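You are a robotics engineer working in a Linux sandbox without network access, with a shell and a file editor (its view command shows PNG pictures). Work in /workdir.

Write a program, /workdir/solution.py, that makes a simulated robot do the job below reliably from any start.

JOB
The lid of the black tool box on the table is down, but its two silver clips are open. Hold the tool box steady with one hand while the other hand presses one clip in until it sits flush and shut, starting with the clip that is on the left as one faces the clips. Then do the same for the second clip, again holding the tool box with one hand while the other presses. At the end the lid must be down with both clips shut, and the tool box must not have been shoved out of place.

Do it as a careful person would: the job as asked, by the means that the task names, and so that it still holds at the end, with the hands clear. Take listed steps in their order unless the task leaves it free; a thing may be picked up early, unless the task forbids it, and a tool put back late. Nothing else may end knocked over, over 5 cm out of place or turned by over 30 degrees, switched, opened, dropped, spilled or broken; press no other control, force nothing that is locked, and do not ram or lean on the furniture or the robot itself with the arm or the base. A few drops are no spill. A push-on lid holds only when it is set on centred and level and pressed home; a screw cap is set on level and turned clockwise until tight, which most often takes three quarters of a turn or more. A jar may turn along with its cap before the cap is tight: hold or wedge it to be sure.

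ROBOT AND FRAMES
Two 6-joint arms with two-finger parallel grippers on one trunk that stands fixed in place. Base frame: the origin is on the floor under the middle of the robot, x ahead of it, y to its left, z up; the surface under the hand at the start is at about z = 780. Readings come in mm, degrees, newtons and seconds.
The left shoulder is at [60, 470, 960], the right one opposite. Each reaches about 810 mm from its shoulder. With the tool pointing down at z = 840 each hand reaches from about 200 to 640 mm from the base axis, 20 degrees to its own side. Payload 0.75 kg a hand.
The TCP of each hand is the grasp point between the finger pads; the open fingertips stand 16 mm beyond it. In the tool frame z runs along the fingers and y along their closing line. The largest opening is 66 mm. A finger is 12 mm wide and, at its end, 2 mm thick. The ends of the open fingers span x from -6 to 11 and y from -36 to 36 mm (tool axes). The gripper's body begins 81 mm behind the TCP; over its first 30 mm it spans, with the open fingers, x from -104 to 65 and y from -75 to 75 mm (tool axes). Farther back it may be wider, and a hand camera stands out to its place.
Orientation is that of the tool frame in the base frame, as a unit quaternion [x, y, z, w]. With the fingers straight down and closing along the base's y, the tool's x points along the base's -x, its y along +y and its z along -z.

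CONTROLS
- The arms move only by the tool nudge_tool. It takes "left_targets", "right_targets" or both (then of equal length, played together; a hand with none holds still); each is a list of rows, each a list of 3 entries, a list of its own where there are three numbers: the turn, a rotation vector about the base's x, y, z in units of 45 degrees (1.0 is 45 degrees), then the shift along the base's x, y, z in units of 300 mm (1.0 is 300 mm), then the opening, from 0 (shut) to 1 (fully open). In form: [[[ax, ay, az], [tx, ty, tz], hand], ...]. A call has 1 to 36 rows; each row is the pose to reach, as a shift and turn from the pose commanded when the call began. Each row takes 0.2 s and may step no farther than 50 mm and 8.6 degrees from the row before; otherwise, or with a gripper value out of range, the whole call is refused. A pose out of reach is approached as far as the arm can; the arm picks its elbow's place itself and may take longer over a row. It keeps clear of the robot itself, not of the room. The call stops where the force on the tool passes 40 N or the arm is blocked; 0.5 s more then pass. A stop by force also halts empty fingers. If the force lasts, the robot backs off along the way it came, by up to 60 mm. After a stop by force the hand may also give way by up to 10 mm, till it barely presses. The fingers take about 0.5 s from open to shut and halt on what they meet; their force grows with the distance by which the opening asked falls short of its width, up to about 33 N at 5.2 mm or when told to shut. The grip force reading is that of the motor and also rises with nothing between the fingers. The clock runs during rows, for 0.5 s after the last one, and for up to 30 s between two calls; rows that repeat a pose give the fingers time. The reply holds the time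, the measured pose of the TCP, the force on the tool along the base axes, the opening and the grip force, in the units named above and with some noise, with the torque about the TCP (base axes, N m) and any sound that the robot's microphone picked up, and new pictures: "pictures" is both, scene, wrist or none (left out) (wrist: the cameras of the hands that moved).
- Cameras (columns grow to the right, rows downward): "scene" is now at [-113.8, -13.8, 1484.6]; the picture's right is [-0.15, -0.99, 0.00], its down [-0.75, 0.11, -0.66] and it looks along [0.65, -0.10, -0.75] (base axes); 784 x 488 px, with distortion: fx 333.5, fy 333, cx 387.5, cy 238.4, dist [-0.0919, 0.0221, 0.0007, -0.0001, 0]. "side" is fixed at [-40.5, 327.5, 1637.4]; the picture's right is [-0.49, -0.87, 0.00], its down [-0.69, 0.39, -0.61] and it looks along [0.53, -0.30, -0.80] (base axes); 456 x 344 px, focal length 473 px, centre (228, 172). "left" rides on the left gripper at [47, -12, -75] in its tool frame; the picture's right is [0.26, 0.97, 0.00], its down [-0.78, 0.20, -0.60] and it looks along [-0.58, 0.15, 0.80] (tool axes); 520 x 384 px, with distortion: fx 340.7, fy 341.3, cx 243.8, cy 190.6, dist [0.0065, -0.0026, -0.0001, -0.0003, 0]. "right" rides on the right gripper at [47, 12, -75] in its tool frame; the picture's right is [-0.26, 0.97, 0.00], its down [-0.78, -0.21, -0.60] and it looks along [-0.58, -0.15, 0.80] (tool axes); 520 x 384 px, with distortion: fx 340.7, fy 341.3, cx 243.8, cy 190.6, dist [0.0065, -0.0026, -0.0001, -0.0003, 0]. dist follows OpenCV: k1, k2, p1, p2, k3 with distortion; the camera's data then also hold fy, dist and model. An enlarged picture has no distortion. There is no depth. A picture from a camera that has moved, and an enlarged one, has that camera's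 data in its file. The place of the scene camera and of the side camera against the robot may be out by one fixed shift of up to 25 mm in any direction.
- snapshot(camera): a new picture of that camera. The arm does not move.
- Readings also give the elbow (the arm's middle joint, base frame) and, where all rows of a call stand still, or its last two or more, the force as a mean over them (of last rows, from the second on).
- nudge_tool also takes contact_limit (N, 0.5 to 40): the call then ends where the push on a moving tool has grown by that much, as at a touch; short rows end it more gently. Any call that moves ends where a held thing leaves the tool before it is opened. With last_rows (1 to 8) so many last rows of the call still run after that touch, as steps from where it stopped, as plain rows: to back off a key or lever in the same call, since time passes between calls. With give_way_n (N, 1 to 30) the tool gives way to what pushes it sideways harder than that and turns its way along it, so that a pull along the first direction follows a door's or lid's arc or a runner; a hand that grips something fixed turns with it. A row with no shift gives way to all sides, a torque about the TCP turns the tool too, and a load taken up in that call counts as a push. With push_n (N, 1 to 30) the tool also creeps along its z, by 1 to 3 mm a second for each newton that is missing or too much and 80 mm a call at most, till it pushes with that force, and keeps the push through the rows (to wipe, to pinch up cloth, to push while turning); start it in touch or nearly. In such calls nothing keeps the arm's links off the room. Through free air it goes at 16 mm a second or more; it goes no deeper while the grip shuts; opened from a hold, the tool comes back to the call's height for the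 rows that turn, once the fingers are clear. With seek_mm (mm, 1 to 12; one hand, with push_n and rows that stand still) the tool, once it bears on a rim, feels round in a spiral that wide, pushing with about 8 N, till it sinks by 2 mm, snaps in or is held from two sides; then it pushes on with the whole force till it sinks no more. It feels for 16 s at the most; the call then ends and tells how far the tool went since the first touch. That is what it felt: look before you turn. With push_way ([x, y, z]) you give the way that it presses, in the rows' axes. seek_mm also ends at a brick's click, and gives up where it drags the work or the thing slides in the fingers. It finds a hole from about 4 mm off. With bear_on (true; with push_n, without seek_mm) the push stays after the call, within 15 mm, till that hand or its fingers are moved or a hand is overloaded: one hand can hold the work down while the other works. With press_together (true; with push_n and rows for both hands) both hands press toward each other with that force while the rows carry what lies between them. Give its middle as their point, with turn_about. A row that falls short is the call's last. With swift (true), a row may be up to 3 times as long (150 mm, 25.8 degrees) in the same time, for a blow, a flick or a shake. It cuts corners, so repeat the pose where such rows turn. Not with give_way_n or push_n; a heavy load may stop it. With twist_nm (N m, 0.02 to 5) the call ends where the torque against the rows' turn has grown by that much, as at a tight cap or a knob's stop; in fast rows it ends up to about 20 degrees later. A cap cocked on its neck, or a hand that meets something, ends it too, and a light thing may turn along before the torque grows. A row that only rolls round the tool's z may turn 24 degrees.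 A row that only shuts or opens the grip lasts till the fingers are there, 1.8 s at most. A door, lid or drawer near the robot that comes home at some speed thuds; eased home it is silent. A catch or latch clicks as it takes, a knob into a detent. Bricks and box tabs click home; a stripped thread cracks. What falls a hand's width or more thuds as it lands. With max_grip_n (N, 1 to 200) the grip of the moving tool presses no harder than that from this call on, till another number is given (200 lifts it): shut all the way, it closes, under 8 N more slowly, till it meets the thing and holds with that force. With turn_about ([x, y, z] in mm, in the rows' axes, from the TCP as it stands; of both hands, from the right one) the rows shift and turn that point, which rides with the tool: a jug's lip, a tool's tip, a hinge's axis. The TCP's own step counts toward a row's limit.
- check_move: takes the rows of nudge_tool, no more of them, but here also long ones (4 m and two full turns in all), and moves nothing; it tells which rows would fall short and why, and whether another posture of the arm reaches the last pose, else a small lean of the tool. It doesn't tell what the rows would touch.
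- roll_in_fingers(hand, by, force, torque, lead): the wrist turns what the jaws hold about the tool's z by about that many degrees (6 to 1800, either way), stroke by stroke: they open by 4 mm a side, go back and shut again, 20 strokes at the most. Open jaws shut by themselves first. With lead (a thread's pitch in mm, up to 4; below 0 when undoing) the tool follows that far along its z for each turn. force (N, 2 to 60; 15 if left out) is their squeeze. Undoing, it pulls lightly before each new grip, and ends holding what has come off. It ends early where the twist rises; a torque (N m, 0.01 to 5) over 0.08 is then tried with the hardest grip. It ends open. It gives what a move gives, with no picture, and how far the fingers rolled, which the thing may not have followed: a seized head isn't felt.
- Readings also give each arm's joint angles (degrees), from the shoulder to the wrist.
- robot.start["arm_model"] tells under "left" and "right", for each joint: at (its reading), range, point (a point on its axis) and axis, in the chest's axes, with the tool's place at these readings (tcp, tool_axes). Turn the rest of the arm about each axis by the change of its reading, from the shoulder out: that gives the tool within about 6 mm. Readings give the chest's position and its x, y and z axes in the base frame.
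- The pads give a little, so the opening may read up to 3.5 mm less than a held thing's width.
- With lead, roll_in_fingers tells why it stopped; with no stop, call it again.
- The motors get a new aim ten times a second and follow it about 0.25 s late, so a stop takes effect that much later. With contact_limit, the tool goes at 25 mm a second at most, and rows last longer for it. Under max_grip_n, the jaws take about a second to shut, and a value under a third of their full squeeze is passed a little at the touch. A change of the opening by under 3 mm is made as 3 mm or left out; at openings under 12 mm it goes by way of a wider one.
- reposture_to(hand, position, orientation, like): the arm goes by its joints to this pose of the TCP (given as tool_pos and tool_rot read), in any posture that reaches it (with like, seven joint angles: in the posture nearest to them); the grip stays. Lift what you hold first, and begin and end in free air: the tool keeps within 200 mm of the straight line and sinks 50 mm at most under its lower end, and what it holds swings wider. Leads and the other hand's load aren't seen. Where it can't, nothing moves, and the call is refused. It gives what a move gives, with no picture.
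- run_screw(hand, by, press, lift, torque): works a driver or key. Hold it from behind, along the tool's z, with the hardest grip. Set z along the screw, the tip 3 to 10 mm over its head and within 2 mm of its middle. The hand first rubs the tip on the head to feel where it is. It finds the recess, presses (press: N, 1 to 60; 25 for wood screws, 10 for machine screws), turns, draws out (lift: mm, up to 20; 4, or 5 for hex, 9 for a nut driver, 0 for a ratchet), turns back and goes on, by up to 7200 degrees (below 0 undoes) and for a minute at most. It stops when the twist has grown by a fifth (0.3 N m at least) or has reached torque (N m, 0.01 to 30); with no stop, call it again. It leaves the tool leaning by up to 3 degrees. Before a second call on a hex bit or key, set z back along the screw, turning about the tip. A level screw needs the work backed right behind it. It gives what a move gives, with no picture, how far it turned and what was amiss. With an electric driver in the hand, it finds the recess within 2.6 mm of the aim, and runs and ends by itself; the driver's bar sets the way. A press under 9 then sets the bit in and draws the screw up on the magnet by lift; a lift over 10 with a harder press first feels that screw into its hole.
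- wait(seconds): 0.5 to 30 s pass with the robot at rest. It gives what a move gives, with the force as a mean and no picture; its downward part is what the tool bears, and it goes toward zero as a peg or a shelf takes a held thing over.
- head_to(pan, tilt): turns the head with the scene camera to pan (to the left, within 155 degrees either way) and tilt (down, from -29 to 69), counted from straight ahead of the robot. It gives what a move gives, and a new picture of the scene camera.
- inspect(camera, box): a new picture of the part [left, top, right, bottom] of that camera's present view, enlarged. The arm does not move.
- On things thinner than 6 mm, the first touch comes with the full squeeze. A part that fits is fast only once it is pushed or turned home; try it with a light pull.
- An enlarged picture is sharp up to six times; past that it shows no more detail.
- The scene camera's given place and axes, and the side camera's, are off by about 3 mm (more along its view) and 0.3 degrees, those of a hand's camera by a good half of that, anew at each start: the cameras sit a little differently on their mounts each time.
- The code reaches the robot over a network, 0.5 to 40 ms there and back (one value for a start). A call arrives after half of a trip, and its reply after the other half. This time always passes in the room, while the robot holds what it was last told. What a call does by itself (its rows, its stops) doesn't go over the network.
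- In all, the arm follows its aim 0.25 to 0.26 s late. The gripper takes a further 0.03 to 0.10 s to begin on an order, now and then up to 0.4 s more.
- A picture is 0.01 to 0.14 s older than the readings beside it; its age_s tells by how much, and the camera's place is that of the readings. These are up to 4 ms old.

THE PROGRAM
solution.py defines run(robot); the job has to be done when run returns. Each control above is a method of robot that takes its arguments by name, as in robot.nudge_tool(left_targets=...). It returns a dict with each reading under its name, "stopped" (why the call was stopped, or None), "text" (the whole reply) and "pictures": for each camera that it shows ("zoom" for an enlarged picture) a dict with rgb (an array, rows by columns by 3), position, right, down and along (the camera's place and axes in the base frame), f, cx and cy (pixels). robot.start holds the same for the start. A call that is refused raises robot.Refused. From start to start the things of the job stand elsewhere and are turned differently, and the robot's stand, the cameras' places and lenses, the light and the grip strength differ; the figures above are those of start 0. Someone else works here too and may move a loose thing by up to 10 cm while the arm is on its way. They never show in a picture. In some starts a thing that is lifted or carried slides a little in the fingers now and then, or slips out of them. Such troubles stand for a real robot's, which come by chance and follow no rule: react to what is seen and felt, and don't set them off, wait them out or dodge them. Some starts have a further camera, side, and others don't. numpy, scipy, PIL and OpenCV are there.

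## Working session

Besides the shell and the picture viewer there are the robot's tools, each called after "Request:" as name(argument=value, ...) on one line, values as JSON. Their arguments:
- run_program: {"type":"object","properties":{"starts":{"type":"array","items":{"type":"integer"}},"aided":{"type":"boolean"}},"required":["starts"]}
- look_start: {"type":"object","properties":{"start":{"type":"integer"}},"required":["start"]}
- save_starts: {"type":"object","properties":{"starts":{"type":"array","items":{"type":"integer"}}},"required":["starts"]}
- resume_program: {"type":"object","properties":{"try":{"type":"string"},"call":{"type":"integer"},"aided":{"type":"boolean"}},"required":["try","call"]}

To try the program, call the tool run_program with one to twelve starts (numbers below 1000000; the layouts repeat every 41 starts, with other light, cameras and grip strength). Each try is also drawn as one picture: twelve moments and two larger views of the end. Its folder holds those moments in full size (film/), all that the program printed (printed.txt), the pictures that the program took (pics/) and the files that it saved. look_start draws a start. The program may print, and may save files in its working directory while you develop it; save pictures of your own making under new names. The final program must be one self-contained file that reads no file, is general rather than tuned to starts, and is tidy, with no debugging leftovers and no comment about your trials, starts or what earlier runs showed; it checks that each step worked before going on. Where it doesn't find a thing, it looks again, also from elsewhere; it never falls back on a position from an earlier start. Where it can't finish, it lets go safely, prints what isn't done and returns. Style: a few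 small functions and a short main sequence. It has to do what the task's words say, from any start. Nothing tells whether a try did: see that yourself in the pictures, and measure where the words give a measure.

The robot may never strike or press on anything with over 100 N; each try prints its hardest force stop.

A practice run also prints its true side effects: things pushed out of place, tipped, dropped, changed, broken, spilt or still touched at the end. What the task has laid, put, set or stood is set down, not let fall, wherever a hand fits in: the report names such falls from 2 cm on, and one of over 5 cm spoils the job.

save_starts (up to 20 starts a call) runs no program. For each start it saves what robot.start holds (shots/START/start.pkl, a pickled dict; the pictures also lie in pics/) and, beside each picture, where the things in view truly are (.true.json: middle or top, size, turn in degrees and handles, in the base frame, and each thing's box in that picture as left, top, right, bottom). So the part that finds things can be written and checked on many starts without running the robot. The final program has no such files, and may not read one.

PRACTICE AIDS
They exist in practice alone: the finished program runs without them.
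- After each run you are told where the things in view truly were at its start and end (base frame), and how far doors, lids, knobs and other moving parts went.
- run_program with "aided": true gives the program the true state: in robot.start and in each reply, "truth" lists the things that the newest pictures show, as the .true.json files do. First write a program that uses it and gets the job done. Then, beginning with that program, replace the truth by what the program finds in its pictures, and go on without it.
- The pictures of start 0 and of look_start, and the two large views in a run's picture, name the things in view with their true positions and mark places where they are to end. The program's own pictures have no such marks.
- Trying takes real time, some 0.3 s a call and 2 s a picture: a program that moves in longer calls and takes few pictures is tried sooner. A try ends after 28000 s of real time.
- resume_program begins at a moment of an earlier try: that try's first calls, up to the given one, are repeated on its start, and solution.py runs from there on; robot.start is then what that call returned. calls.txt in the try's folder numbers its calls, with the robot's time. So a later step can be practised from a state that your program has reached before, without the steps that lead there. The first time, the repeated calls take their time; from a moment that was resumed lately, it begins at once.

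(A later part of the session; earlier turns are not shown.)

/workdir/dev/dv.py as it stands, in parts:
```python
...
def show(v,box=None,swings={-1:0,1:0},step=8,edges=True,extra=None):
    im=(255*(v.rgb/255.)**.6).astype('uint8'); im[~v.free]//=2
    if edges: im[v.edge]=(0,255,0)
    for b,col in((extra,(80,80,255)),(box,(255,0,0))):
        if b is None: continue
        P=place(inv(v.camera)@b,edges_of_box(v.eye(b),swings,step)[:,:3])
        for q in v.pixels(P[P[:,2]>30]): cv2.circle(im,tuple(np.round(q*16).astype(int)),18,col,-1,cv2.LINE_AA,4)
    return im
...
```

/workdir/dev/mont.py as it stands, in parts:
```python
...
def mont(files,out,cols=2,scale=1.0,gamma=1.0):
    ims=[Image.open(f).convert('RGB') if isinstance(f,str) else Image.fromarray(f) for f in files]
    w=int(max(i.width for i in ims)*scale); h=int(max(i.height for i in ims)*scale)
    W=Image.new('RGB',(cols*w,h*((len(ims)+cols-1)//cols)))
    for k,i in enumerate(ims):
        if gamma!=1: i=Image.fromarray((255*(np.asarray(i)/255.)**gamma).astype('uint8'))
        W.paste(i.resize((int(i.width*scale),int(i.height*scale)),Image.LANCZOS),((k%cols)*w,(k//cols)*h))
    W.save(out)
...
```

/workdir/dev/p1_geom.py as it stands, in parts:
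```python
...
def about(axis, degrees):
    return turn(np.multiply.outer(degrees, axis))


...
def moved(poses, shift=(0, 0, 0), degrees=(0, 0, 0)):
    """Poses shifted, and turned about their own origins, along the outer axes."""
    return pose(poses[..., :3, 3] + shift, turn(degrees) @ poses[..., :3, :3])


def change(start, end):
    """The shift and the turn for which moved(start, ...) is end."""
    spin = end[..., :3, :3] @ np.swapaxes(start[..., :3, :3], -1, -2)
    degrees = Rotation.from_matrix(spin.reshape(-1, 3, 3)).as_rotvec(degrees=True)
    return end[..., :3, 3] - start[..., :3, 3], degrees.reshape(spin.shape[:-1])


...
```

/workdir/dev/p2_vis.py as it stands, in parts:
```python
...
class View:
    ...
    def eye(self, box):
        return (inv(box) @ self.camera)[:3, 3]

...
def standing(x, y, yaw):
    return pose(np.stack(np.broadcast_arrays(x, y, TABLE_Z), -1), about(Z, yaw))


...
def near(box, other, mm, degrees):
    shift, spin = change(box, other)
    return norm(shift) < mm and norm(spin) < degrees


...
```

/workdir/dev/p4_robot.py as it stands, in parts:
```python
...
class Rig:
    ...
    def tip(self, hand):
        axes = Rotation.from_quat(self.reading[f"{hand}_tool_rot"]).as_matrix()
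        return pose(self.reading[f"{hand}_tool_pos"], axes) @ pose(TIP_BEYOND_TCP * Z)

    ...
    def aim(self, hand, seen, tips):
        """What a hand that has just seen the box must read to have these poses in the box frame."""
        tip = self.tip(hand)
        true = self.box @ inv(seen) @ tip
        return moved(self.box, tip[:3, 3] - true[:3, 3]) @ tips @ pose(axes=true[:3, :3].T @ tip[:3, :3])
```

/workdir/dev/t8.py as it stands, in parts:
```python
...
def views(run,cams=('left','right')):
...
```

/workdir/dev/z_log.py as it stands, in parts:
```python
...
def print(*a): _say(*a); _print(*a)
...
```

```bash
cd /workdir/dev; cat p4_robot.py p5_job.py z_log.py
```

```text
# ---------------------------------------------------------------- moving and looking

class Rig:
    """The robot, and what is known so far of the box."""

    def __init__(self, robot):
        self.robot, self.reading = robot, robot.start
        self.opening = {hand: JAW for hand in SHOULDER}
        self.lag = {hand: np.zeros(6) for hand in SHOULDER}
        self.swings = {side: OPEN for side in SIDES.values()}
        self.scene_shift = np.zeros(3)
        self.box = self.home = None
        self.front_seen = False

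    def call(self, control, **arguments):
        try:
            reply = getattr(self.robot, control)(**arguments)
        except self.robot.Refused as refusal:
            raise Trouble(f"{control} was refused: {refusal}") from refusal
        self.reading = reply if "left_tool_pos" in reply else self.reading
        return reply

    def tip(self, hand):
        axes = Rotation.from_quat(self.reading[f"{hand}_tool_rot"]).as_matrix()
        return pose(self.reading[f"{hand}_tool_pos"], axes) @ pose(TIP_BEYOND_TCP * Z)

    def joints(self, hand):
        return inverse(hand, self.tip(hand))[0]

    def command(self, hand, tips, **options):
        """Shifts and turns a hand's command as these poses do from the first one on."""
        tcps = tips @ pose(-TIP_BEYOND_TCP * Z)
        for first in range(0, len(tcps) - 1, 24):
            shifts, turns = change(tcps[first], tcps[first + 1:first + 25])
            rows = [[(degrees / 45).tolist(), (shift / 300).tolist(), self.opening[hand] / JAW]
                    for shift, degrees in zip(shifts, turns)]
            stopped = self.call("nudge_tool", **{f"{hand}_targets": rows}, **options)["stopped"]
            if stopped or norm(change(self.tip(hand), tips[first + len(rows)])[0]) > 70:
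                raise Trouble(f"the {hand} hand was held up ({stopped})")

    def follow(self, hand, tips):
        """Takes a hand along poses, the first of which is where it is. A joint that turns back first takes up its lag."""
        joints = inverse(hand, tips)[0]
        lag, commands = self.lag[hand], [joints[0]]
        for before, after in zip(joints, joints[1:]):
            needed = np.where(np.abs(after - before) > 0.06, np.sign(after - before) * JOINT_LAG, lag)
            if np.abs(needed - lag).max() > 0.5:
                commands.append(before + needed - self.lag[hand])
            lag = needed
            commands.append(after + lag - self.lag[hand])
        self.command(hand, forward(hand, np.array(commands))[0])
        stuck = np.abs(self.joints(hand) - joints[0]) < 0.15
        self.lag[hand] = np.clip(lag + stuck * (joints[-1] - joints[0]), -JOINT_LAG, JOINT_LAG)

    def push(self, hand, tips, force, way, **options):
        """Takes a hand along poses while it creeps on the given way till it pushes with that force."""
        before = self.joints(hand)
        self.command(hand, tips, push_n=force, push_way=list(map(float, way)), **options)
        went = self.joints(hand) - before
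        self.lag[hand] = np.where(np.abs(went) > 0.3, np.sign(went) * JOINT_LAG, self.lag[hand])

    def still(self, hand, rows):
        return np.tile(self.tip(hand), (rows + 1, 1, 1))

    def set_opening(self, hand, opening):
        if opening != self.opening[hand]:
            self.opening[hand] = opening
            self.command(hand, self.still(hand, 3))

    def settle(self, hand, goal, within, step=12, tries=5):
        """Goes straight to a pose, making up for what the soft joints leave over."""
        for _ in range(tries):
            shift, degrees = change(self.tip(hand), goal)
            if norm(shift) < within and norm(degrees) < 2:
                return
            self.follow(hand, line(self.tip(hand), goal, step))
        if norm(change(self.tip(hand), goal)[0]) > within + 8:
            raise Trouble(f"the {hand} hand does not get to its place")

    def travel(self, hand, goal, opening):
        self.set_opening(hand, opening)
        if norm(change(self.tip(hand), goal)[0]) > 25:
            other = arm_points(OTHER[hand], self.tip(OTHER[hand]), self.opening[OTHER[hand]])
            self.follow(hand, plan_route(hand, self.tip(hand), goal, opening, self.box, other))
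        self.settle(hand, goal, 8)

    def park(self, hand):
        if self.box is not None:
            return self.travel(hand, PARK[hand], self.opening[hand])
        shift = change(self.tip(hand), PARK[hand])[0]
        self.settle(hand, moved(self.tip(hand), shift * (0.2, 0.2, 0.45)), 10, 24)
        self.settle(hand, PARK[hand], 10, 24)

    def view(self, camera, window=None):
        """A new picture, or an enlarged part of one, with the arms masked out."""
        if window:
            picture = self.call("inspect", camera=camera, box=window)["pictures"]["zoom"]
        else:
            picture = self.call("snapshot", camera=camera)["pictures"][camera]
        arms = {hand: arm_parts(hand, self.tip(hand), self.opening[hand]) for hand in SHOULDER}
        if camera == "scene":
            return View({**picture, "position": picture["position"] + self.scene_shift}, arms["left"] + arms["right"])
        return View(picture, arms[camera][:2] + arms[OTHER[camera]])

    def locate(self):
        """Looks where the box is now."""
        view = self.view("scene")
        box, _, share = view.fit(self.box, upright_spread(45, 9, 1), {}, 8, 5000)
        if share < GOOD_FIT:
            box, _, share = search_table(view)
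            box = box if box[:3, 0] @ self.box[:3, 0] > 0 else moved(box, degrees=180 * Z)
        if share < GOOD_FIT:
            raise Trouble("the box is not in sight")
        self.box = level(box)

    def disturbed(self):
        """Whether someone else has moved the box since the last look; if so, it now belongs where they put it."""
        before = self.box
        self.locate()
        if near(before, self.box, 12, 4):
            return False
        self.home = self.box @ inv(before) @ self.home
        return True

    def expect_unmoved(self):
        if self.disturbed():
            raise Trouble("the box has been moved")

    def fit_by_hand(self, hand, view):
        """The box as a hand's camera finds it, in that hand's readings, which lean by some degrees about its tip."""
        spread = np.diag([12, 12, 10, 3.5, 3.5, 3.5])
        spread[:3, 3:] = np.radians(3.5) * np.cross(np.eye(3), self.box[:3, 3] - self.tip(hand)[:3, 3]).T
        seen, _, share = view.fit(self.box, spread, self.swings, 4, 5000)
        return seen, share

    def see_box(self, hand):
        seen, share = self.fit_by_hand(hand, self.view(hand))
        if share < GOOD_FIT:
            raise Trouble(f"the {hand} camera does not find the box")
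        return seen

    def aim(self, hand, seen, tips):
        """What a hand that has just seen the box must read to have these poses in the box frame."""
        tip = self.tip(hand)
        true = self.box @ inv(seen) @ tip
        return moved(self.box, tip[:3, 3] - true[:3, 3]) @ tips @ pose(axes=true[:3, :3].T @ tip[:3, :3])

# ---------------------------------------------------------------- the job

def find_box(rig):
    """Finds the box and its front with the scene camera, turning the head if need be."""
    for pan, tilt in ((0, 48), (20, 45), (-20, 45), (0, 58)):
        rig.call("head_to", pan=pan, tilt=tilt)
        view = rig.view("scene")
        box, _, share = search_table(view)
        if share > GOOD_FIT:
            rig.scene_shift[2] += TABLE_Z - box[2, 3]
            rig.box = rig.home = level(face_the_right_way(rig.view("scene", view.window(box)), level(box), rig.swings))
            return rig.locate()
    raise Trouble("the box is not in sight")


def align_scene_camera(rig):
    """Has a hand look down on the box to learn how far off the scene camera's stated place is."""
    hand, lookout = plan_survey(rig.box)
    rig.travel(hand, lookout, JAW)
    rig.expect_unmoved()
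    error = (rig.aim(hand, rig.see_box(hand), np.eye(4)) - rig.box)[:3, 3] * (1, 1, 0)
    rig.scene_shift += error
    rig.box, rig.home = moved(rig.box, error), moved(rig.home, error)
    rig.park(hand)


def take_handle(rig, hand, grip):
    view, cost = plan_view(hand, rig.box, HANDLE_Z * Z, Z, rig.box @ grip)
    if not np.isfinite(cost):
        raise Trouble("the handle can't be seen from close by")
    rig.travel(hand, view, JAW)
    rig.expect_unmoved()
    goal = rig.aim(hand, rig.see_box(hand), grip)
    rig.set_opening(hand, GRIP_OPENING)
    rig.settle(hand, goal @ pose(-35 * Z), 3)
    rig.settle(hand, moved(goal, 5 * Z), 3)
    rig.push(hand, rig.still(hand, 6), 3, -Z)
    rig.set_opening(hand, 0)
    if not 6 < rig.reading[f"{hand}_grip_width"] < 20:
        raise Trouble("the fingers missed the handle")


def drag(rig, hand, held, shift, twist):
    """Moves the hand that has the handle across, twisted ahead of the box, bearing down so that the lid stays shut.

    Gives how much farther the command has gone than the hand.
    """
    slip = change(rig.box @ held, rig.tip(hand))[1][2]
    goal = moved(rig.box, shift, (twist - slip) * Z) @ inv(rig.box) @ rig.tip(hand)
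    goal[:3, :3] = about(Z, twist) @ (rig.box @ held)[:3, :3]
    lead = np.zeros(3)
    for _ in range(4):
        goal[2, 3] = rig.tip(hand)[2, 3]
        if near(rig.tip(hand), goal, 3, 2.5):
            break
        rig.push(hand, line(rig.tip(hand), goal, 7), 3, -Z)
        lead += change(rig.tip(hand), goal)[0] * (1, 1, 0)
    return lead


def next_shift(rig, hand, held, goal):
    """Toward the goal; or, since the box turns only while it slides, to one side of it while some turn is missing."""
    shift, degrees = change(rig.box, goal)
    if norm(shift) < 10 and abs(degrees[2]) > 2:
        swing = np.clip(abs(degrees[2]) / TURN_PER_MM / 2, 8, 25)
        asides = moved(goal, np.outer((-swing, swing), rig.box[:3, 1]))
        cost = (norm(change(asides, rig.home)[0], axis=1) + 5 * np.maximum(15 - off_platform(asides), 0)
                + 3 * np.maximum(inverse(hand, asides @ held)[1] - REACH + 15, 0))
        shift = change(rig.box, asides[cost.argmin()])[0]
    return shift * min(1, 45 / norm(shift))


def slide_box(rig, goal):
    """Slides and turns the box to a goal by its handle."""
    plan = plan_grip(rig.box, goal)
    if not plan:
        raise Trouble("the handle is out of reach")
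    hand, grip = plan
    take_handle(rig, hand, grip)
    rig.locate()
    held, lead = inv(rig.box) @ rig.tip(hand), np.zeros(3)
    for _ in range(16):
        if near(rig.box, goal, 5, 2):
            break
        shift, missing = next_shift(rig, hand, held, goal), change(rig.box, goal)[1][2]
        twist = missing + np.clip(2 * missing, -SLACK, SLACK)
        lead += drag(rig, hand, held, 0 * X, np.clip(twist, -TWIST, TWIST))
        most = TWIST + 0.6 * TURN_PER_MM * norm(shift)
        lead += drag(rig, hand, held, shift, np.clip(twist, -most, most))
        rig.locate()
    lead += drag(rig, hand, held, 0 * X, 0)
    rig.push(hand, line(rig.tip(hand), moved(rig.tip(hand), -lead), 7), 3, -Z)
    withdraw(rig)
    rig.locate()


def hold_box(rig, hand, hold):
    """Bears down on the lid with the shut fingers and stays there."""
    rig.settle(hand, moved(rig.box @ hold, 18 * Z), 4)
    rig.push(hand, rig.still(hand, 12), HOLD_FORCE, -Z, bear_on=True)
    if not rig.reading.get(f"{hand}_still pressing with") or not near(rig.tip(hand), rig.box @ hold, 25, 10):
        raise Trouble("the holding hand is not on the lid")


def check_clip(rig, hand, side):
    """Reads a hook's swing with a hand's camera; gives the box as that hand sees it."""
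    view = rig.view(hand)
    for _ in range(2):
        seen, _ = rig.fit_by_hand(hand, view)
        rig.swings[side], share = read_swing(view, seen, side)
    if share < CLIP_FIT:
        rig.swings[side] = OPEN
        if not rig.front_seen:
            rig.box, rig.home = moved(rig.box, degrees=180 * Z), moved(rig.home, degrees=180 * Z)
        raise Trouble("the clip is not in sight")
    rig.front_seen = True
    return seen


def press(rig, plan, side, seen, force):
    """Comes in under the hook's tab, carries the hook up and over, presses it home and goes back to look."""
    hand, front = plan.presser, -rig.box[:3, 1]
    swings = np.linspace(min(rig.swings[side], SHUT - 15), SHUT - 6, 9)
    outside, *path = rig.aim(hand, seen, stroke(plan.entry[:3, :3], side, swings))
    lookout = rig.tip(hand)
    rig.set_opening(hand, 0)
    rig.settle(hand, moved(outside, 8 * Z + 8 * front), 5)
    for tip in (outside, moved(outside, -12 * front), *path):
        rig.settle(hand, tip, 2.8, tries=3)
    rig.push(hand, rig.still(hand, 10), force, -side * rig.box[:3, 0])
    rig.swings[side] = SHUT
    rig.settle(hand, moved(rig.tip(hand), 8 * side * rig.box[:3, 0] + 8 * front), 4)
    rig.settle(hand, moved(rig.tip(hand), 20 * front), 5)
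    rig.settle(hand, lookout, 6)
    rig.set_opening(hand, JAW)


def shut_clip(rig, side):
    rig.disturbed()
    plan = plan_clip(rig.box, side) or plan_clip(rig.box, side)
    if not plan:
        slide_box(rig, plan_swivel(rig.box, rig.home, side))
        plan = plan_clip(rig.box, side) or plan_clip(rig.box, side)
    if not plan:
        raise Trouble("the clip is out of reach")
    holder = OTHER[plan.presser]
    rig.travel(holder, moved(rig.box @ plan.hold, HOVER * Z), 0)
    rig.expect_unmoved()
    hold_box(rig, holder, plan.hold)
    rig.expect_unmoved()
    rig.travel(plan.presser, rig.box @ plan.view, JAW)
    rig.expect_unmoved()
    seen = check_clip(rig, plan.presser, side)
    for force, doubt in PRESSES:
        press(rig, plan, side, seen, force)
        seen = check_clip(rig, plan.presser, side)
        if rig.swings[side] > SHUT - doubt:
            withdraw(rig)
            return rig.locate()
    raise Trouble("the clip does not go home")


def put_box_back(rig):
    if rig.home is not None:
        rig.disturbed()
        if not near(rig.box, rig.home, 10, 3.5):
            slide_box(rig, rig.home)
        if not near(rig.box, rig.home, 10, 3.5):
            raise Trouble("the box is not back in its place")


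def withdraw(rig):
    """Lets go, takes each hand off the box, up from the lid or else back along its fingers, and parks both."""
    for hand in sorted(SHOULDER, key=lambda hand: rig.tip(hand)[2, 3]):
        if rig.opening[hand] == 0 and rig.reading[f"{hand}_grip_width"] > 5:
            rig.set_opening(hand, GRIP_OPENING + 8)
        tip = rig.tip(hand)
        if rig.box is not None and room(hand, tip, rig.opening[hand], rig.box) < 15:
            away = Z if tip[2, 3] > TABLE_Z + HEIGHT - 15 else -tip[:3, 2]
            with suppress(Trouble):
                rig.settle(hand, moved(tip, 45 * away), 10, tries=2)
        rig.park(hand)


def persist(rig, what, step, *arguments):
    """Tries a step till it has worked, with the hands clear between tries."""
    for _ in range(5):
        try:
            step(rig, *arguments)
            return True
        except Trouble as trouble:
            print(f"{what}: {trouble}")
        with suppress(Trouble):
            withdraw(rig)
    return False


def run(robot):
    rig = Rig(robot)
    steps = [("parking the arms", withdraw), ("finding the box", find_box), ("looking at the box", align_scene_camera)]
    steps += [(f"shutting the {name} clip", shut_clip, side) for name, side in SIDES.items()]
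    left_over = [step[0] for step in dropwhile(lambda step: persist(rig, *step), steps)]
    if not persist(rig, "putting the box back", put_box_back):
        left_over.append("putting the box back")
    print("Not done: " + ", ".join(left_over) if left_over else "Both clips are shut and the box is in its place.")


# ---- dev logging (not part of the final program)
import pickle, time, sys
np.set_printoptions(precision=1,suppress=True,linewidth=170)
_LOG=[]; _T={}; _TXT=[]; _print=print
def _say(*a): _TXT.append(' '.join(map(str,a)))
def print(*a): _say(*a); _print(*a)
def _tell(r):
    for t in r.get('truth',[]):
        if 'tool box' in t['name']: _T[t['name'][:1]+t['name'][-1:]]=t.get('now') if 'now' in t else (*t['centre'][:2],t['yaw'])
    return list(_T.values())
def _b(b): return None if b is None else np.r_[b[:2,3],np.degrees(np.arctan2(b[1,0],b[0,0]))]
_call=Rig.call
def _c(self,c,**a):
    r=_call(self,c,**a); _tell(r)
    if c in('snapshot','inspect') or c=='nudge_tool': _LOG.append((c,a,dict(r,text=r['text'] if r.get('stopped') else ''),dict(self.opening),dict(self.swings),self.box,self.scene_shift.copy(),dict(self.reading,pictures=None)))
    self.n=getattr(self,'n',0)+1
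    if r.get('stopped'): print('  STOP',self.n,r['stopped'][:120])
    return r
Rig.call=_c
_fit=View.fit; _S=[0]
def _f(self,*a,**k):
    r=_fit(self,*a,**k); _S[0]=r[2]; return r
View.fit=_f
def _wrap(owner,name,say):
    f=getattr(owner,name)
    def g(*a,**k):
        r=f(*a,**k); _say(name[:6],say(r,*a)); return r
    setattr(owner,name,g)
class _G:
    def __getattr__(s,k): return globals()[k]
    def __setattr__(s,k,v): globals()[k]=v
_wrap(Rig,'locate',lambda r,rig:f'#{rig.n} {_b(rig.box)} {_S[0]:.2f} {_tell({})}')
_wrap(Rig,'fit_by_hand',lambda r,rig,h,v:f'#{rig.n} {h} {_S[0]:.2f} {change(rig.box,rig.aim(h,r[0],np.eye(4)))[0]} {change(rig.box,r[0])[1]}')
_wrap(_G(),'read_swing',lambda r,*a:f'{r[0]} {r[1]:.2f} {_tell({})}')
_wrap(_G(),'plan_swivel',lambda r,b,h,s:f'{_b(r)} {_b(r)-_b(h)}')
_wrap(_G(),'hold_box',lambda r,rig,h,p:f'{h} {p[:2,3]} {change(rig.box@p,rig.tip(h))[0]}')
_wrap(_G(),'take_handle',lambda r,rig,h,p:f'{h} {p[:3,2]*10} {change(rig.box@p,rig.tip(h))[0]} {rig.reading[h+"_grip_width"]}')
_wrap(_G(),'press',lambda r,rig,p,*a:f'{p.presser} c{p.cost:.0f} z{p.entry[:3,2]*10} x{p.entry[:3,0]*10} r{inverse(p.presser,rig.box@p.entry)[1]:.0f}')
_run=run
def run(robot):
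    try: _run(robot)
    finally:
        pickle.dump(_LOG,open('log.pkl','wb'))
        open('full.txt','w').write('\n'.join(_TXT)+'\n')
```

```bash
cd /workdir; ls; ls -d */ | head -50; ls runs 2>/dev/null | tail -20; cd dev; cat sm.py t14.py t8.py t10.py dv.py; cat mk.sh
```

```text
dev
dev_bak1
pics
runs
shots
solution.py
start0
summ.py
dev/
dev_bak1/
pics/
runs/
shots/
start0/
009_start19
010_start19
011_start14
012_start19
013_start14
013_start6
014_start0
014_start1
014_start14
014_start2
014_start3
014_start4
015_start0
015_start10
015_start12
015_start3
015_start5
015_start7
015_start8
015_start9
import sys,re,glob
for run in sys.argv[1:]:
    print('==',run); L=open(f'/workdir/runs/{run}/full.txt').read().split('\n'); out=[]; surveyed=0
    for i,l in enumerate(L):
        if l.startswith('fit_by'):
            if i+2<len(L) and L[i+1].startswith('read_s') and L[i+2].startswith('fit_by') and L[i+2].split()[1]==l.split()[1]: continue
            t=re.sub(r'\s+',' ',l[7:]); 
            if L[i+1].startswith('read_s'):
                w=L[i+1].split(); m=re.findall(r'-?[\d.]+',L[i+1]); t+=f' SW {w[1]} {w[2]} true {90-float(m[-3]):.0f},{90-float(m[-2]):.0f}' if len(m)>5 else f' SW {w[1]} {w[2]}'
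            out.append(t); surveyed+=1
        elif l.startswith('locate'):
            m=[float(x) for x in re.findall(r'-?[\d.]+',l)]
            if surveyed==1 and len(m)>7: out[-1]+=f' resid {m[1]-m[5]:.0f} {m[2]-m[6]:.0f} {m[3]-m[7]:.1f} sh {m[4]}'; surveyed+=1
        elif l and not l.startswith(('read_s','hold_b','Both')): out.append(re.sub(r'\s+',' ',l))
    print('\n'.join(out))
from dv import *
# trace of a hand in the box frame: run hand first last
run,h,a,b=sys.argv[1],sys.argv[2],int(sys.argv[3]),int(sys.argv[4])
LOG=pickle.load(open(f'/workdir/runs/{run}/log.pkl','rb'))
prev=None
for k,(c,ar,r,op,sw,box,shift,reading) in enumerate(LOG):
    n=k+2
    t=tip_of(reading,h)
    if a<=n<=b:
        if c!='nudge_tool': print(n,c,ar.get('camera'))
        else:
            hh='left' if 'left_targets' in ar else 'right'; rows=ar[hh+'_targets']; R=box[:3,:3]
            T={x['name'][:1]+x['name'][-1:]:x.get('now',x['centre'][:2]) for x in r.get('truth',[]) if 'tool box' in x['name']}
            print(n,hh[0],len(rows),'cmd',np.array(rows[-1][1])*300@R,np.array(rows[-1][0])*45@R,'got',change(prev,t)[0]@R,change(prev,t)[1]@R,'at',(inv(box)@t)[:3,3],'F',np.array(reading[h+'_wrist_force'])@R,'w',reading[h+'_grip_width'],'P%s'%ar['push_n'] if 'push_n' in ar else '',list(T.values())[1:3] or '')
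    prev=t
from dv import *
def views(run,cams=('left','right')):
    LOG=pickle.load(open(f'/workdir/runs/{run}/log.pkl','rb'))
    for k,(c,a,r,op,sw,box,shift,reading) in enumerate(LOG):
        if c=='snapshot' and a['camera'] in cams:
            class Fake:
                class Refused(Exception): pass
                start=reading
            h=a['camera']; f=Fake(); f.snapshot=lambda **k:r; rig=Rig(f); rig.box=box; rig.opening=op; rig.swings=sw; rig.scene_shift=shift
            yield rig,h,rig.view(h),r
if __name__=='__main__':
    ims=[]
    for spec in sys.argv[1:]:
        run,*idx=spec.split(':')
        for k,(rig,h,v,r) in enumerate(views(run)):
            if idx and str(k) not in idx: continue
            try: seen=rig.fit_by_hand(h,v)[0]
            except Trouble: seen=None
            ims.append(show(v,seen,rig.swings,5,edges=False,extra=rig.box))
    mont(ims,'../pics/m.png',3)
from dv import *
LOG=pickle.load(open(glob.glob(f'/workdir/runs/{sys.argv[1]}*')[0]+'/log.pkl','rb'))
held=None
for k,(c,a,r,op,sw,box,shift,reading) in enumerate(LOG):
    if c=='snapshot' and a['camera']=='scene':
        hs=[h for h in SHOULDER if op[h]==0 and reading[h+'_grip_width']>5]
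        if not hs: held=None; continue
        h=hs[0]; nb=next(L[5] for L in LOG[k+1:]); rel=inv(nb)@tip_of(reading,h)
        if held is None: held=rel; print()
        d,w=change(held,rel); print(h,nb[:2,3],round(np.degrees(np.arctan2(nb[1,0],nb[0,0])),1),'slip',d,w,reading[h+'_grip_width'],reading[h+'_moment'][2])
import pickle,json,glob,time,sys
exec(''.join(open(f'/workdir/dev/{f}').read() for f in sorted(__import__('os').listdir('/workdir/dev')) if f[0]=='p' and f[1].isdigit() and f.endswith('.py')))
from mont import mont
np.set_printoptions(precision=1,suppress=True,linewidth=170)
def truth(i):
    th={}
    for f in glob.glob(f'/workdir/shots/{i}/pics/*.true.json'):
        for t in json.load(open(f))['things']: th[t['name']]=t
    return th
def true_box(T,off=3.4):
    L,R=T['left tool box hook'],T['right tool box hook']
    u=np.array(R['handles'][0])-L['handles'][0]+np.array(R['centre'])-L['centre']+np.array(R['pivot'])-L['pivot'];u[2]=0;u=u/np.linalg.norm(u);n=np.array([u[1],-u[0],0])
    c=np.mean([np.array(T['tool box']['centre']),(np.array(L['pivot'])+R['pivot'])/2-n*113.4],0)+off*n
    return pose([c[0],c[1],780.],np.c_[u,-n,[0,0,1]])
def show(v,box=None,swings={-1:0,1:0},step=8,edges=True,extra=None):
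    im=(255*(v.rgb/255.)**.6).astype('uint8'); im[~v.free]//=2
    if edges: im[v.edge]=(0,255,0)
    for b,col in((extra,(80,80,255)),(box,(255,0,0))):
        if b is None: continue
        P=place(inv(v.camera)@b,edges_of_box(v.eye(b),swings,step)[:,:3])
        for q in v.pixels(P[P[:,2]>30]): cv2.circle(im,tuple(np.round(q*16).astype(int)),18,col,-1,cv2.LINE_AA,4)
    return im
def tip_of(r,h):
    return pose(r[h+'_tool_pos'],Rotation.from_quat(r[h+'_tool_rot']).as_matrix())@pose(16*Z)
#!/bin/sh
cd /workdir/dev; cat p[0-9]*.py "$@" > ../solution.py
```

```bash
cd /workdir/dev; python sm.py 015_start3 015_start7 015_start8; cat ../runs/015_start3/full.txt | cut -c1-170 | head -70
```

```text
== 015_start3
#14 right 0.48 [ 8.1 19.5 -1.5] [ 0.6 1.2 -4.2] resid 31 8 -0.1 sh 0.64
plan_s [451.2 -16.9 72.9] [-34.6 20. -33. ]
#21 right 0.56 [-25. -11. 4.2] [ 0.6 0.2 -2.9]
take_h right [ 6.8 -2. -7. ] [-25.8 -5.1 2.1] 10.9
shutting the left clip: the clip is out of reach
plan_s [445.8 -36.9 72.9] [-40. 0. -33.]
#85 right 0.65 [-30. -5.4 3.3] [-0.3 0.7 -3.3]
take_h right [ 6.8 1. -7.2] [-29.1 -1. 3.3] 11.1
#128 right 0.44 [-24.4 -5.6 -3.5] [-3.2 0.9 -0.2] SW 0.0 0.46 true 0,0
press right c73 z[ 7.7 4.9 -4.1] x[-1.4 -4.9 -8.6] r548
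#149 right 0.40 [-21.9 -6.4 -5. ] [-3.1 0.9 0. ] SW 91.5 0.32 true 90,0
plan_s [485.8 -36.9 111.9] [0. 0. 6.]
#166 left 0.68 [-30.7 -2.6 4.2] [-1.6 1.7 1.5]
take_h left [-6.8 -2. -7. ] [-31.6 -2.4 11. ] 11.5
#268 left 0.50 [-22.4 1.1 9. ] [-1.1 -1. 0.2] SW 0.0 0.60 true 90,0
press left c79 z[-8. 4.5 -4.1] x[ 1.6 -4.9 -8.6] r551
#293 left 0.46 [-22.1 -0.4 9.2] [-1. -1.7 0.4] SW 90.0 0.48 true 90,90
#305 left 0.68 [-30.5 -5.8 2.5] [-1.1 1.5 1. ]
take_h left [-7.7 -0.9 -6.4] [-25.3 -7.8 6.5] 11.1
== 015_start7
#13 right 0.56 [ 6.8 -5.9 0.3] [-0.5 1. -1.3] resid -2 -11 -0.5 sh 0.56
#29 right 0.66 [-1.9 6.9 4.2] [1.8 1.4 1.2] SW 1.5 0.68 true 0,0
press right c50 z[-3.1 8.1 -5. ] x[-9.5 -2.7 1.5] r290
#49 right 0.67 [-1.2 7.4 3.8] [1.6 1.5 1.2] SW 4.5 0.67 true 3,0
press right c50 z[-3.1 8.1 -5. ] x[-9.5 -2.7 1.5] r290
#72 right 0.68 [-1.3 6.4 4. ] [1.8 1.5 1.1] SW 7.5 0.67 true 8,0
press right c50 z[-3.1 8.1 -5. ] x[-9.5 -2.7 1.5] r290
#94 right 0.68 [2. 5.8 3.8] [1.5 1.5 1.6] SW 7.5 0.66 true 8,0
shutting the left clip: the clip does not go home
#116 right 0.67 [-0.6 9.7 5.3] [2.1 1.2 1.5] SW 7.5 0.69 true 8,0
press right c49 z[-1. 8.6 -5. ] x[-8.9 1.4 4.3] r256
#137 right 0.61 [0.1 9.8 4.9] [1.9 1.3 1.5] SW 90.0 0.60 true 90,0
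#160 right 0.64 [-1.6 11.3 0.7] [0.9 1.2 1.6] SW 0.0 0.63 true 90,0
press right c45 z[ 0. 8.7 -5. ] x[-8.7 2.5 4.3] r499
#187 right 0.67 [-3.1 9.6 0.9] [0.9 1.4 1.5] SW 90.0 0.67 true 90,90
== 015_start8
#12 left 0.59 [-5.4 10.8 -1.8] [ 1.1 -0.8 -0.8] resid -1 -4 -179.9 sh 0.52
#27 left 0.33 [5.8 0.9 3. ] [-0.5 -1.6 -1.3] SW 82.5 0.13 true 0,0
shutting the left clip: the clip is not in sight
#47 right 0.37 [ -6.2 7.1 -12.3] [-4.7 -0.5 1.4] SW 0.0 0.44 true 0,0
press right c60 z[ 7.7 4.9 -4.1] x[-1.4 -4.9 -8.6] r555
#76 right 0.41 [ -7.1 12.1 -11.6] [-4.6 -0.5 1.3] SW 91.5 0.42 true 90,0
plan_s [389. 159.8 93.3] [-17.3 10. 21. ]
#90 left 0.74 [3.5 6.6 4.1] [ 0. -0.3 -2. ]
take_h left [-6.8 0. -7.3] [3.4 5. 2.2] 10.1
#133 left 0.47 [6.6 5.5 1.7] [-0.8 -1.4 -1.9] SW 0.0 0.66 true 90,0
press left c93 z[-8. 4.5 -4.1] x[ 1.6 -4.9 -8.6] r555
#160 left 0.47 [4.7 0.2 2.7] [-0.6 -1.1 -1.5] SW 90.0 0.61 true 90,90
#175 left 0.76 [4.2 2. 0.2] [-0.4 -0.8 -1.7]
take_h left [-6.8 0. -7.3] [ 4.2 2.9 -1.6] 10.9
locate #10 [475.7 -55.4 105.9] 0.64 [(453.0, -44.0, 106.0), 90.0, 90.0, -0.0]
locate #13 [475.7 -55.1 105.9] 0.64 [(453.0, -44.0, 106.0), 90.0, 90.0, -0.0]
fit_by #14 right 0.48 [ 8.1 19.5 -1.5] [ 0.6  1.2 -4.2]
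locate #17 [483.8 -36.  105.9] 0.64 [(453.0, -44.0, 106.0), 90.0, 90.0, -0.0]
plan_s [451.2 -16.9  72.9] [-34.6  20.  -33. ]
locate #20 [483.7 -35.5 105.9] 0.64 [(453.0, -44.0, 106.0), 90.0, 90.0, -0.0]
fit_by #21 right 0.56 [-25.  -11.    4.2] [ 0.6  0.2 -2.9]
take_h right [ 6.8 -2.  -7. ] [-25.8  -5.1   2.1] 10.9
locate #27 [488.9 -32.4 105.5] 0.67 [(458.0, -41.0, 106.0), 90.0, 90.0, -0.0]
locate #36 [451.6  -6.2  92.9] 0.66 [(420.0, -13.0, 93.0), 90.0, 90.0, -0.0]
locate #45 [449.5 -13.1  91.2] 0.65 [(418.0, -20.0, 91.0), 90.0, 90.0, -0.0]
locate #48 [476.1 -16.3  84.7] 0.67 [(444.0, -22.0, 85.0), 90.0, 90.0, -0.0]
locate #54 [458.1 -20.2  76.4] 0.66 [(425.0, -25.0, 77.0), 90.0, 90.0, -0.0]
locate #55 [457.6 -20.2  76.3] 0.67 [(425.0, -25.0, 77.0), 90.0, 90.0, -0.0]
locate #56 [457.5 -20.3  76.3] 0.67 [(425.0, -25.0, 77.0), 90.0, 90.0, -0.0]
locate #57 [457.4 -20.1  76.3] 0.66 [(425.0, -25.0, 77.0), 90.0, 90.0, -0.0]
locate #58 [457.5 -20.   76.3] 0.67 [(425.0, -25.0, 77.0), 90.0, 90.0, -0.0]
locate #59 [457.4 -20.2  76.3] 0.67 [(425.0, -25.0, 77.0), 90.0, 90.0, -0.0]
locate #60 [457.5 -20.2  76.3] 0.67 [(425.0, -25.0, 77.0), 90.0, 90.0, -0.0]
locate #61 [457.5 -20.1  76.3] 0.66 [(425.0, -25.0, 77.0), 90.0, 90.0, -0.0]
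locate #62 [457.5 -20.1  76.3] 0.67 [(425.0, -25.0, 77.0), 90.0, 90.0, -0.0]
locate #63 [457.4 -20.1  76.3] 0.67 [(425.0, -25.0, 77.0), 90.0, 90.0, -0.0]
locate #64 [457.3 -20.3  76.3] 0.67 [(425.0, -25.0, 77.0), 90.0, 90.0, -0.0]
locate #65 [457.3 -20.2  76.3] 0.67 [(425.0, -25.0, 77.0), 90.0, 90.0, -0.0]
locate #66 [457.2 -20.2  76.3] 0.67 [(425.0, -25.0, 77.0), 90.0, 90.0, -0.0]
locate #78 [452.3 -21.5  76.3] 0.62 [(420.0, -27.0, 77.0), 90.0, 90.0, -0.0]
shutting the left clip: the clip is out of reach
locate #79 [452.3 -21.4  76.3] 0.62 [(420.0, -27.0, 77.0), 90.0, 90.0, -0.0]
plan_s [445.8 -36.9  72.9] [-40.   0. -33.]
locate #84 [452.7 -20.5  76.3] 0.64 [(420.0, -27.0, 77.0), 90.0, 90.0, -0.0]
fit_by #85 right 0.65 [-30.   -5.4   3.3] [-0.3  0.7 -3.3]
take_h right [ 6.8  1.  -7.2] [-29.1  -1.    3.3] 11.1
locate #92 [454.5 -20.6  76.3] 0.65 [(422.0, -26.0, 77.0), 90.0, 90.0, -0.0]
locate #98 [444.8 -31.9  73.4] 0.65 [(412.0, -37.0, 74.0), 90.0, 90.0, -0.0]
locate #106 [445.1 -38.4  73.6] 0.66 [(413.0, -45.0, 74.0), 90.0, 90.0, -0.0]
locate #114 [449.3 -39.   73.6] 0.64 [(417.0, -44.0, 74.0), 90.0, 90.0, -0.0]
locate #119 [449.3 -39.3  73.6] 0.65 [(417.0, -44.0, 74.0), 90.0, 90.0, -0.0]
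hold_b left [150.  52.] [-3.2  2.5  3.1]
locate #122 [449.5 -39.   73.5] 0.64 [(417.0, -44.0, 74.0), 90.0, 90.0, -0.0]
locate #127 [449.7 -39.   73.5] 0.64 [(417.0, -44.0, 74.0), 90.0, 90.0, -0.0]
fit_by #128 right 0.44 [-25.3  -6.3  -3.6] [-3.2  1.  -0.3]
read_s 0.0 0.48 [(417.0, -44.0, 74.0), 90.0, 90.0, -0.0]
fit_by #128 right 0.44 [-24.4  -5.6  -3.5] [-3.2  0.9 -0.2]
read_s 0.0 0.46 [(417.0, -44.0, 74.0), 90.0, 90.0, -0.0]
press right c73 z[ 7.7  4.9 -4.1] x[-1.4 -4.9 -8.6] r548
fit_by #149 right 0.40 [-23.   -4.1  -5.1] [-3.   1.4 -0.2]
read_s 91.5 0.33 [(418.0, -44.0, 74.0), 0.0, 90.0, -0.0]
fit_by #149 right 0.40 [-21.9  -6.4  -5. ] [-3.1  0.9  0. ]
read_s 91.5 0.32 [(418.0, -44.0, 74.0), 0.0, 90.0, -0.0]
locate #159 [450.  -39.6  73.4] 0.64 [(418.0, -45.0, 74.0), 0.1, 90.0, -0.0]
locate #160 [449.9 -39.5  73.4] 0.64 [(418.0, -45.0, 74.0), 0.1, 90.0, -0.0]
plan_s [485.8 -36.9 111.9] [0. 0. 6.]
locate #165 [450.  -39.7  73.3] 0.65 [(418.0, -45.0, 74.0), 0.1, 90.0, -0.0]
fit_by #166 left 0.68 [-30.7  -2.6   4.2] [-1.6  1.7  1.5]
take_h left [-6.8 -2.  -7. ] [-31.6  -2.4  11. ] 11.5
locate #177 [448.  -38.4  73.4] 0.66 [(416.0, -43.0, 74.0), 0.1, 90.0, -0.0]
locate #184 [489.  -47.3  85.1] 0.66 [(457.0, -53.0, 85.0), 0.1, 90.0, -0.0]
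locate #191 [490.1 -38.7  87.4] 0.66 [(458.0, -44.0, 88.0), 0.2, 90.0, -0.0]
locate #196 [508.9 -41.9  92.7] 0.66 [(477.0, -48.0, 93.0), 0.2, 90.0, -0.0]
locate #201 [478.  -40.8 104. ] 0.65 [(447.0, -49.0, 104.0), 0.2, 90.0, -0.0]
locate #206 [500.6 -40.9 110. ] 0.63 [(471.0, -45.0, 111.0), 0.2, 90.0, -0.0]
locate #211 [497.  -25.9 112.1] 0.64 [(465.0, -32.0, 112.0), 0.2, 90.0, -0.0]
locate #220 [479.  -39.2 109. ] 0.64 [(445.0, -47.0, 109.0), 0.3, 90.0, -0.0]
locate #229 [488.3 -45.3 112.5] 0.62 [(456.0, -51.0, 112.0), 0.3, 90.0, -0.0]
locate #235 [489.1 -30.4 112. ] 0.63 [(457.0, -37.0, 112.0), 0.3, 90.0, -0.0]
locate #240 [491.2 -34.1 112.1] 0.63 [(460.0, -41.0, 112.0), 0.3, 90.0, -0.0]
locate #245 [490.  -35.3 112.1] 0.62 [(458.0, -43.0, 112.0), 0.4, 90.0, -0.0]
locate #253 [486.1 -35.5 112.1] 0.62 [(454.0, -43.0, 112.0), 0.4, 90.0, -0.0]
locate #258 [486.  -35.2 112. ] 0.62 [(454.0, -43.0, 112.0), 0.4, 90.0, -0.0]
hold_b right [-150.   52.] [4.  1.2 2.9]
```

```bash
cd /workdir/dev; cat > t20.py <<'E'
from t8 import *
# survey robustness: perturb the guess, count how often the fit ends at the best-known optimum
runs=[r.split('/')[-1] for r in sorted(glob.glob('/workdir/runs/015*')+glob.glob('/workdir/runs/014*'))]
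def fit(rig,h,v,guess,mm,tries,step=4):
    spread=np.diag([mm,mm,10,3.5,3.5,3.5]); spread[:3,3:]=np.radians(3.5)*np.cross(np.eye(3),guess[:3,3]-rig.tip(h)[:3,3]).T
    return v.fit(guess,spread,rig.swings,step,tries)
rng=np.random.default_rng(1)
for run in runs:
    try: rig,h,v,r=next(views(run))
    except Exception as e: print(run,e); continue
    T={t['name']:t for t in r['truth']}
    tb=[t for n,t in T.items() if n=='tool box']
    if not tb: print(run,'no truth'); continue
    true=standing(*tb[0]['centre'][:2],np.degrees(np.arctan2(rig.box[1,0],rig.box[0,0])))
    ref=max((fit(rig,h,v,true,12,5000) for _ in range(3)),key=lambda f:f[1])
    out=[]
    for mm,tries in((12,5000),(20,5000),(20,15000)):
        ok=0;t0=time.time()
        for k in range(6):
            a=k*60; g=moved(true,28*about(Z,a)[:,0])
            f=fit(rig,h,v,g,mm,tries); ok+=near(f[0],ref[0],8,2.5)
        out.append((ok,round((time.time()-t0)/6,1)))
    print(run,h,'ref %.0f %.2f'%ref[1:],change(true,rig.aim(h,ref[0],np.eye(4)))[0],out,flush=True)
E
timeout 560 python t20.py
```

```text
014_start0 left ref 40 0.74 [ 0.4 -2.2  4.1] [(np.int64(1), 0.2), (np.int64(3), 0.2), (np.int64(3), 0.6)]
014_start1 left ref 45 0.74 [0.7 0.5 0.8] [(np.int64(1), 0.5), (np.int64(2), 0.5), (np.int64(2), 1.5)]
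014_start14 left ref 39 0.70 [ 2.4 -5.9  3.8] [(np.int64(2), 0.3), (np.int64(3), 0.3), (np.int64(3), 0.8)]
014_start2 left ref 101 0.54 [1.3 2.8 0.9] [(np.int64(6), 0.5), (np.int64(5), 0.5), (np.int64(6), 1.6)]
014_start3 right ref 39 0.69 [2.8 2.8 3.4] [(np.int64(0), 0.2), (np.int64(3), 0.2), (np.int64(4), 0.8)]
014_start4 left ref 39 0.64 [-2.5  3.1 -1.3] [(np.int64(3), 0.6), (np.int64(5), 0.6), (np.int64(6), 2.0)]
015_start0 left ref 190 0.49 [-0.7  1.7  3.4] [(np.int64(3), 0.6), (np.int64(4), 0.6), (np.int64(3), 1.8)]
015_start10 left ref 112 0.50 [-0.6 -0.6  3.4] [(np.int64(2), 0.4), (np.int64(0), 0.4), (np.int64(0), 1.1)]
015_start12 right ref 133 0.73 [-3.5  2.4  2.5] [(np.int64(5), 0.3), (np.int64(6), 0.3), (np.int64(6), 0.8)]
015_start3 right ref 94 0.63 [-0.1  1.8  2.9] [(np.int64(5), 0.3), (np.int64(6), 0.3), (np.int64(6), 1.1)]
015_start5 right ref 176 0.67 [ 2.1  5.2 -0.5] [(np.int64(4), 0.3), (np.int64(6), 0.3), (np.int64(6), 0.8)]
015_start7 right ref 203 0.56 [ -1.5 -10.6   0.3] [(np.int64(6), 0.6), (np.int64(6), 0.6), (np.int64(6), 2.0)]
015_start8 left ref 83 0.65 [-1.8  2.   2. ] [(np.int64(2), 0.6), (np.int64(6), 0.6), (np.int64(6), 2.1)]
015_start9 right ref 80 0.61 [-0.2 -0.3  3.5] [(np.int64(5), 0.4), (np.int64(6), 0.3), (np.int64(6), 1.1)]
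```

```bash
cd /workdir/dev; cat > t20.py <<'E'
from t8 import *
# survey robustness: perturb the guess, list the error of the result
runs=[r.split('/')[-1] for r in sorted(glob.glob('/workdir/runs/015*'))]
def fit(rig,h,v,guess,mm,tries,step=4):
    spread=np.diag([mm,mm,10,3.5,3.5,3.5]); spread[:3,3:]=np.radians(3.5)*np.cross(np.eye(3),guess[:3,3]-rig.tip(h)[:3,3]).T
    return v.fit(guess,spread,rig.swings,step,tries)
rng=np.random.default_rng(1)
ims=[]
for run in runs:
    rig,h,v,r=next(views(run))
    T={t['name']:t for t in r['truth']}
    tb=[t for n,t in T.items() if n=='tool box']
    true=standing(*tb[0]['centre'][:2],np.degrees(np.arctan2(rig.box[1,0],rig.box[0,0])))
    ref=max((fit(rig,h,v,true,12,5000) for _ in range(3)),key=lambda f:f[1])
    rig.box=true
    ims.append(show(v,ref[0],rig.swings,5,edges=False))
    print(run,h,'ref %.0f %.2f'%ref[1:],change(true,rig.aim(h,ref[0],np.eye(4)))[0],change(true,ref[0])[1])
    for mm,tries in((20,15000),):
        out=[]
        for k in range(6):
            a=k*60; g=moved(true,28*about(Z,a)[:,0])
            f=fit(rig,h,v,g,mm,tries); e=change(true,rig.aim(h,f[0],np.eye(4)))[0]; out.append('%.0f (%.0f %.0f %.0f)'%(f[1],*e))
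        print('   ',out,flush=True)
mont(ims,'../pics/m.png',3)
E
timeout 560 python t20.py
```

```text
015_start0 left ref 190 0.49 [-0.7  1.6  3.5] [ 1.  -3.4 -1.5]
    ['175 (21 23 -8)', '190 (-0 3 3)', '190 (-1 3 3)', '189 (-1 2 3)', '189 (-1 1 3)', '174 (20 22 -7)']
015_start10 left ref 112 0.50 [-0.5 -0.5  3.3] [ 0.8 -0.3 -3. ]
    ['116 (33 14 -23)', '116 (32 16 -24)', '121 (16 7 -28)', '112 (4 -3 -7)', '111 (4 -5 -7)', '112 (6 -3 -6)']
015_start12 right ref 133 0.73 [-3.5  2.4  2.5] [ 0.6 -0.4 -1.9]
    ['133 (-1 5 4)', '133 (-0 5 4)', '133 (-3 3 3)', '132 (-7 -0 2)', '132 (-7 -1 1)', '133 (-4 2 2)']
015_start3 right ref 94 0.63 [-0.1  1.8  2.9] [ 1.6 -2.  -3.8]
    ['94 (0 2 3)', '93 (-0 3 3)', '94 (-1 3 3)', '94 (-1 2 3)', '94 (-0 2 3)', '94 (0 1 3)']
015_start5 right ref 176 0.68 [ 2.2  5.2 -0.5] [-1.  -1.2 -2.1]
    ['175 (3 6 -0)', '176 (3 6 -1)', '176 (2 6 -1)', '176 (2 5 -1)', '176 (2 5 -0)', '176 (3 5 -0)']
015_start7 right ref 203 0.56 [ -1.5 -10.6   0.3] [-0.5  1.  -1.3]
    ['202 (-1 -11 1)', '203 (-1 -11 0)', '203 (-2 -11 0)', '203 (-2 -11 0)', '203 (-2 -12 1)', '202 (-1 -12 1)']
015_start8 left ref 83 0.65 [-1.8  2.   2. ] [ 0.6 -0.3 -1.6]
    ['83 (-1 3 2)', '84 (-1 4 2)', '84 (-2 3 3)', '82 (-2 2 2)', '74 (-3 -4 -1)', '74 (-1 -3 -2)']
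015_start9 right ref 80 0.61 [-0.2 -0.3  3.5] [-0.4 -0.1  1.3]
    ['80 (1 -1 3)', '79 (-1 1 3)', '79 (-1 2 3)', '79 (-1 1 3)', '80 (0 -2 3)', '80 (1 -2 3)']
```

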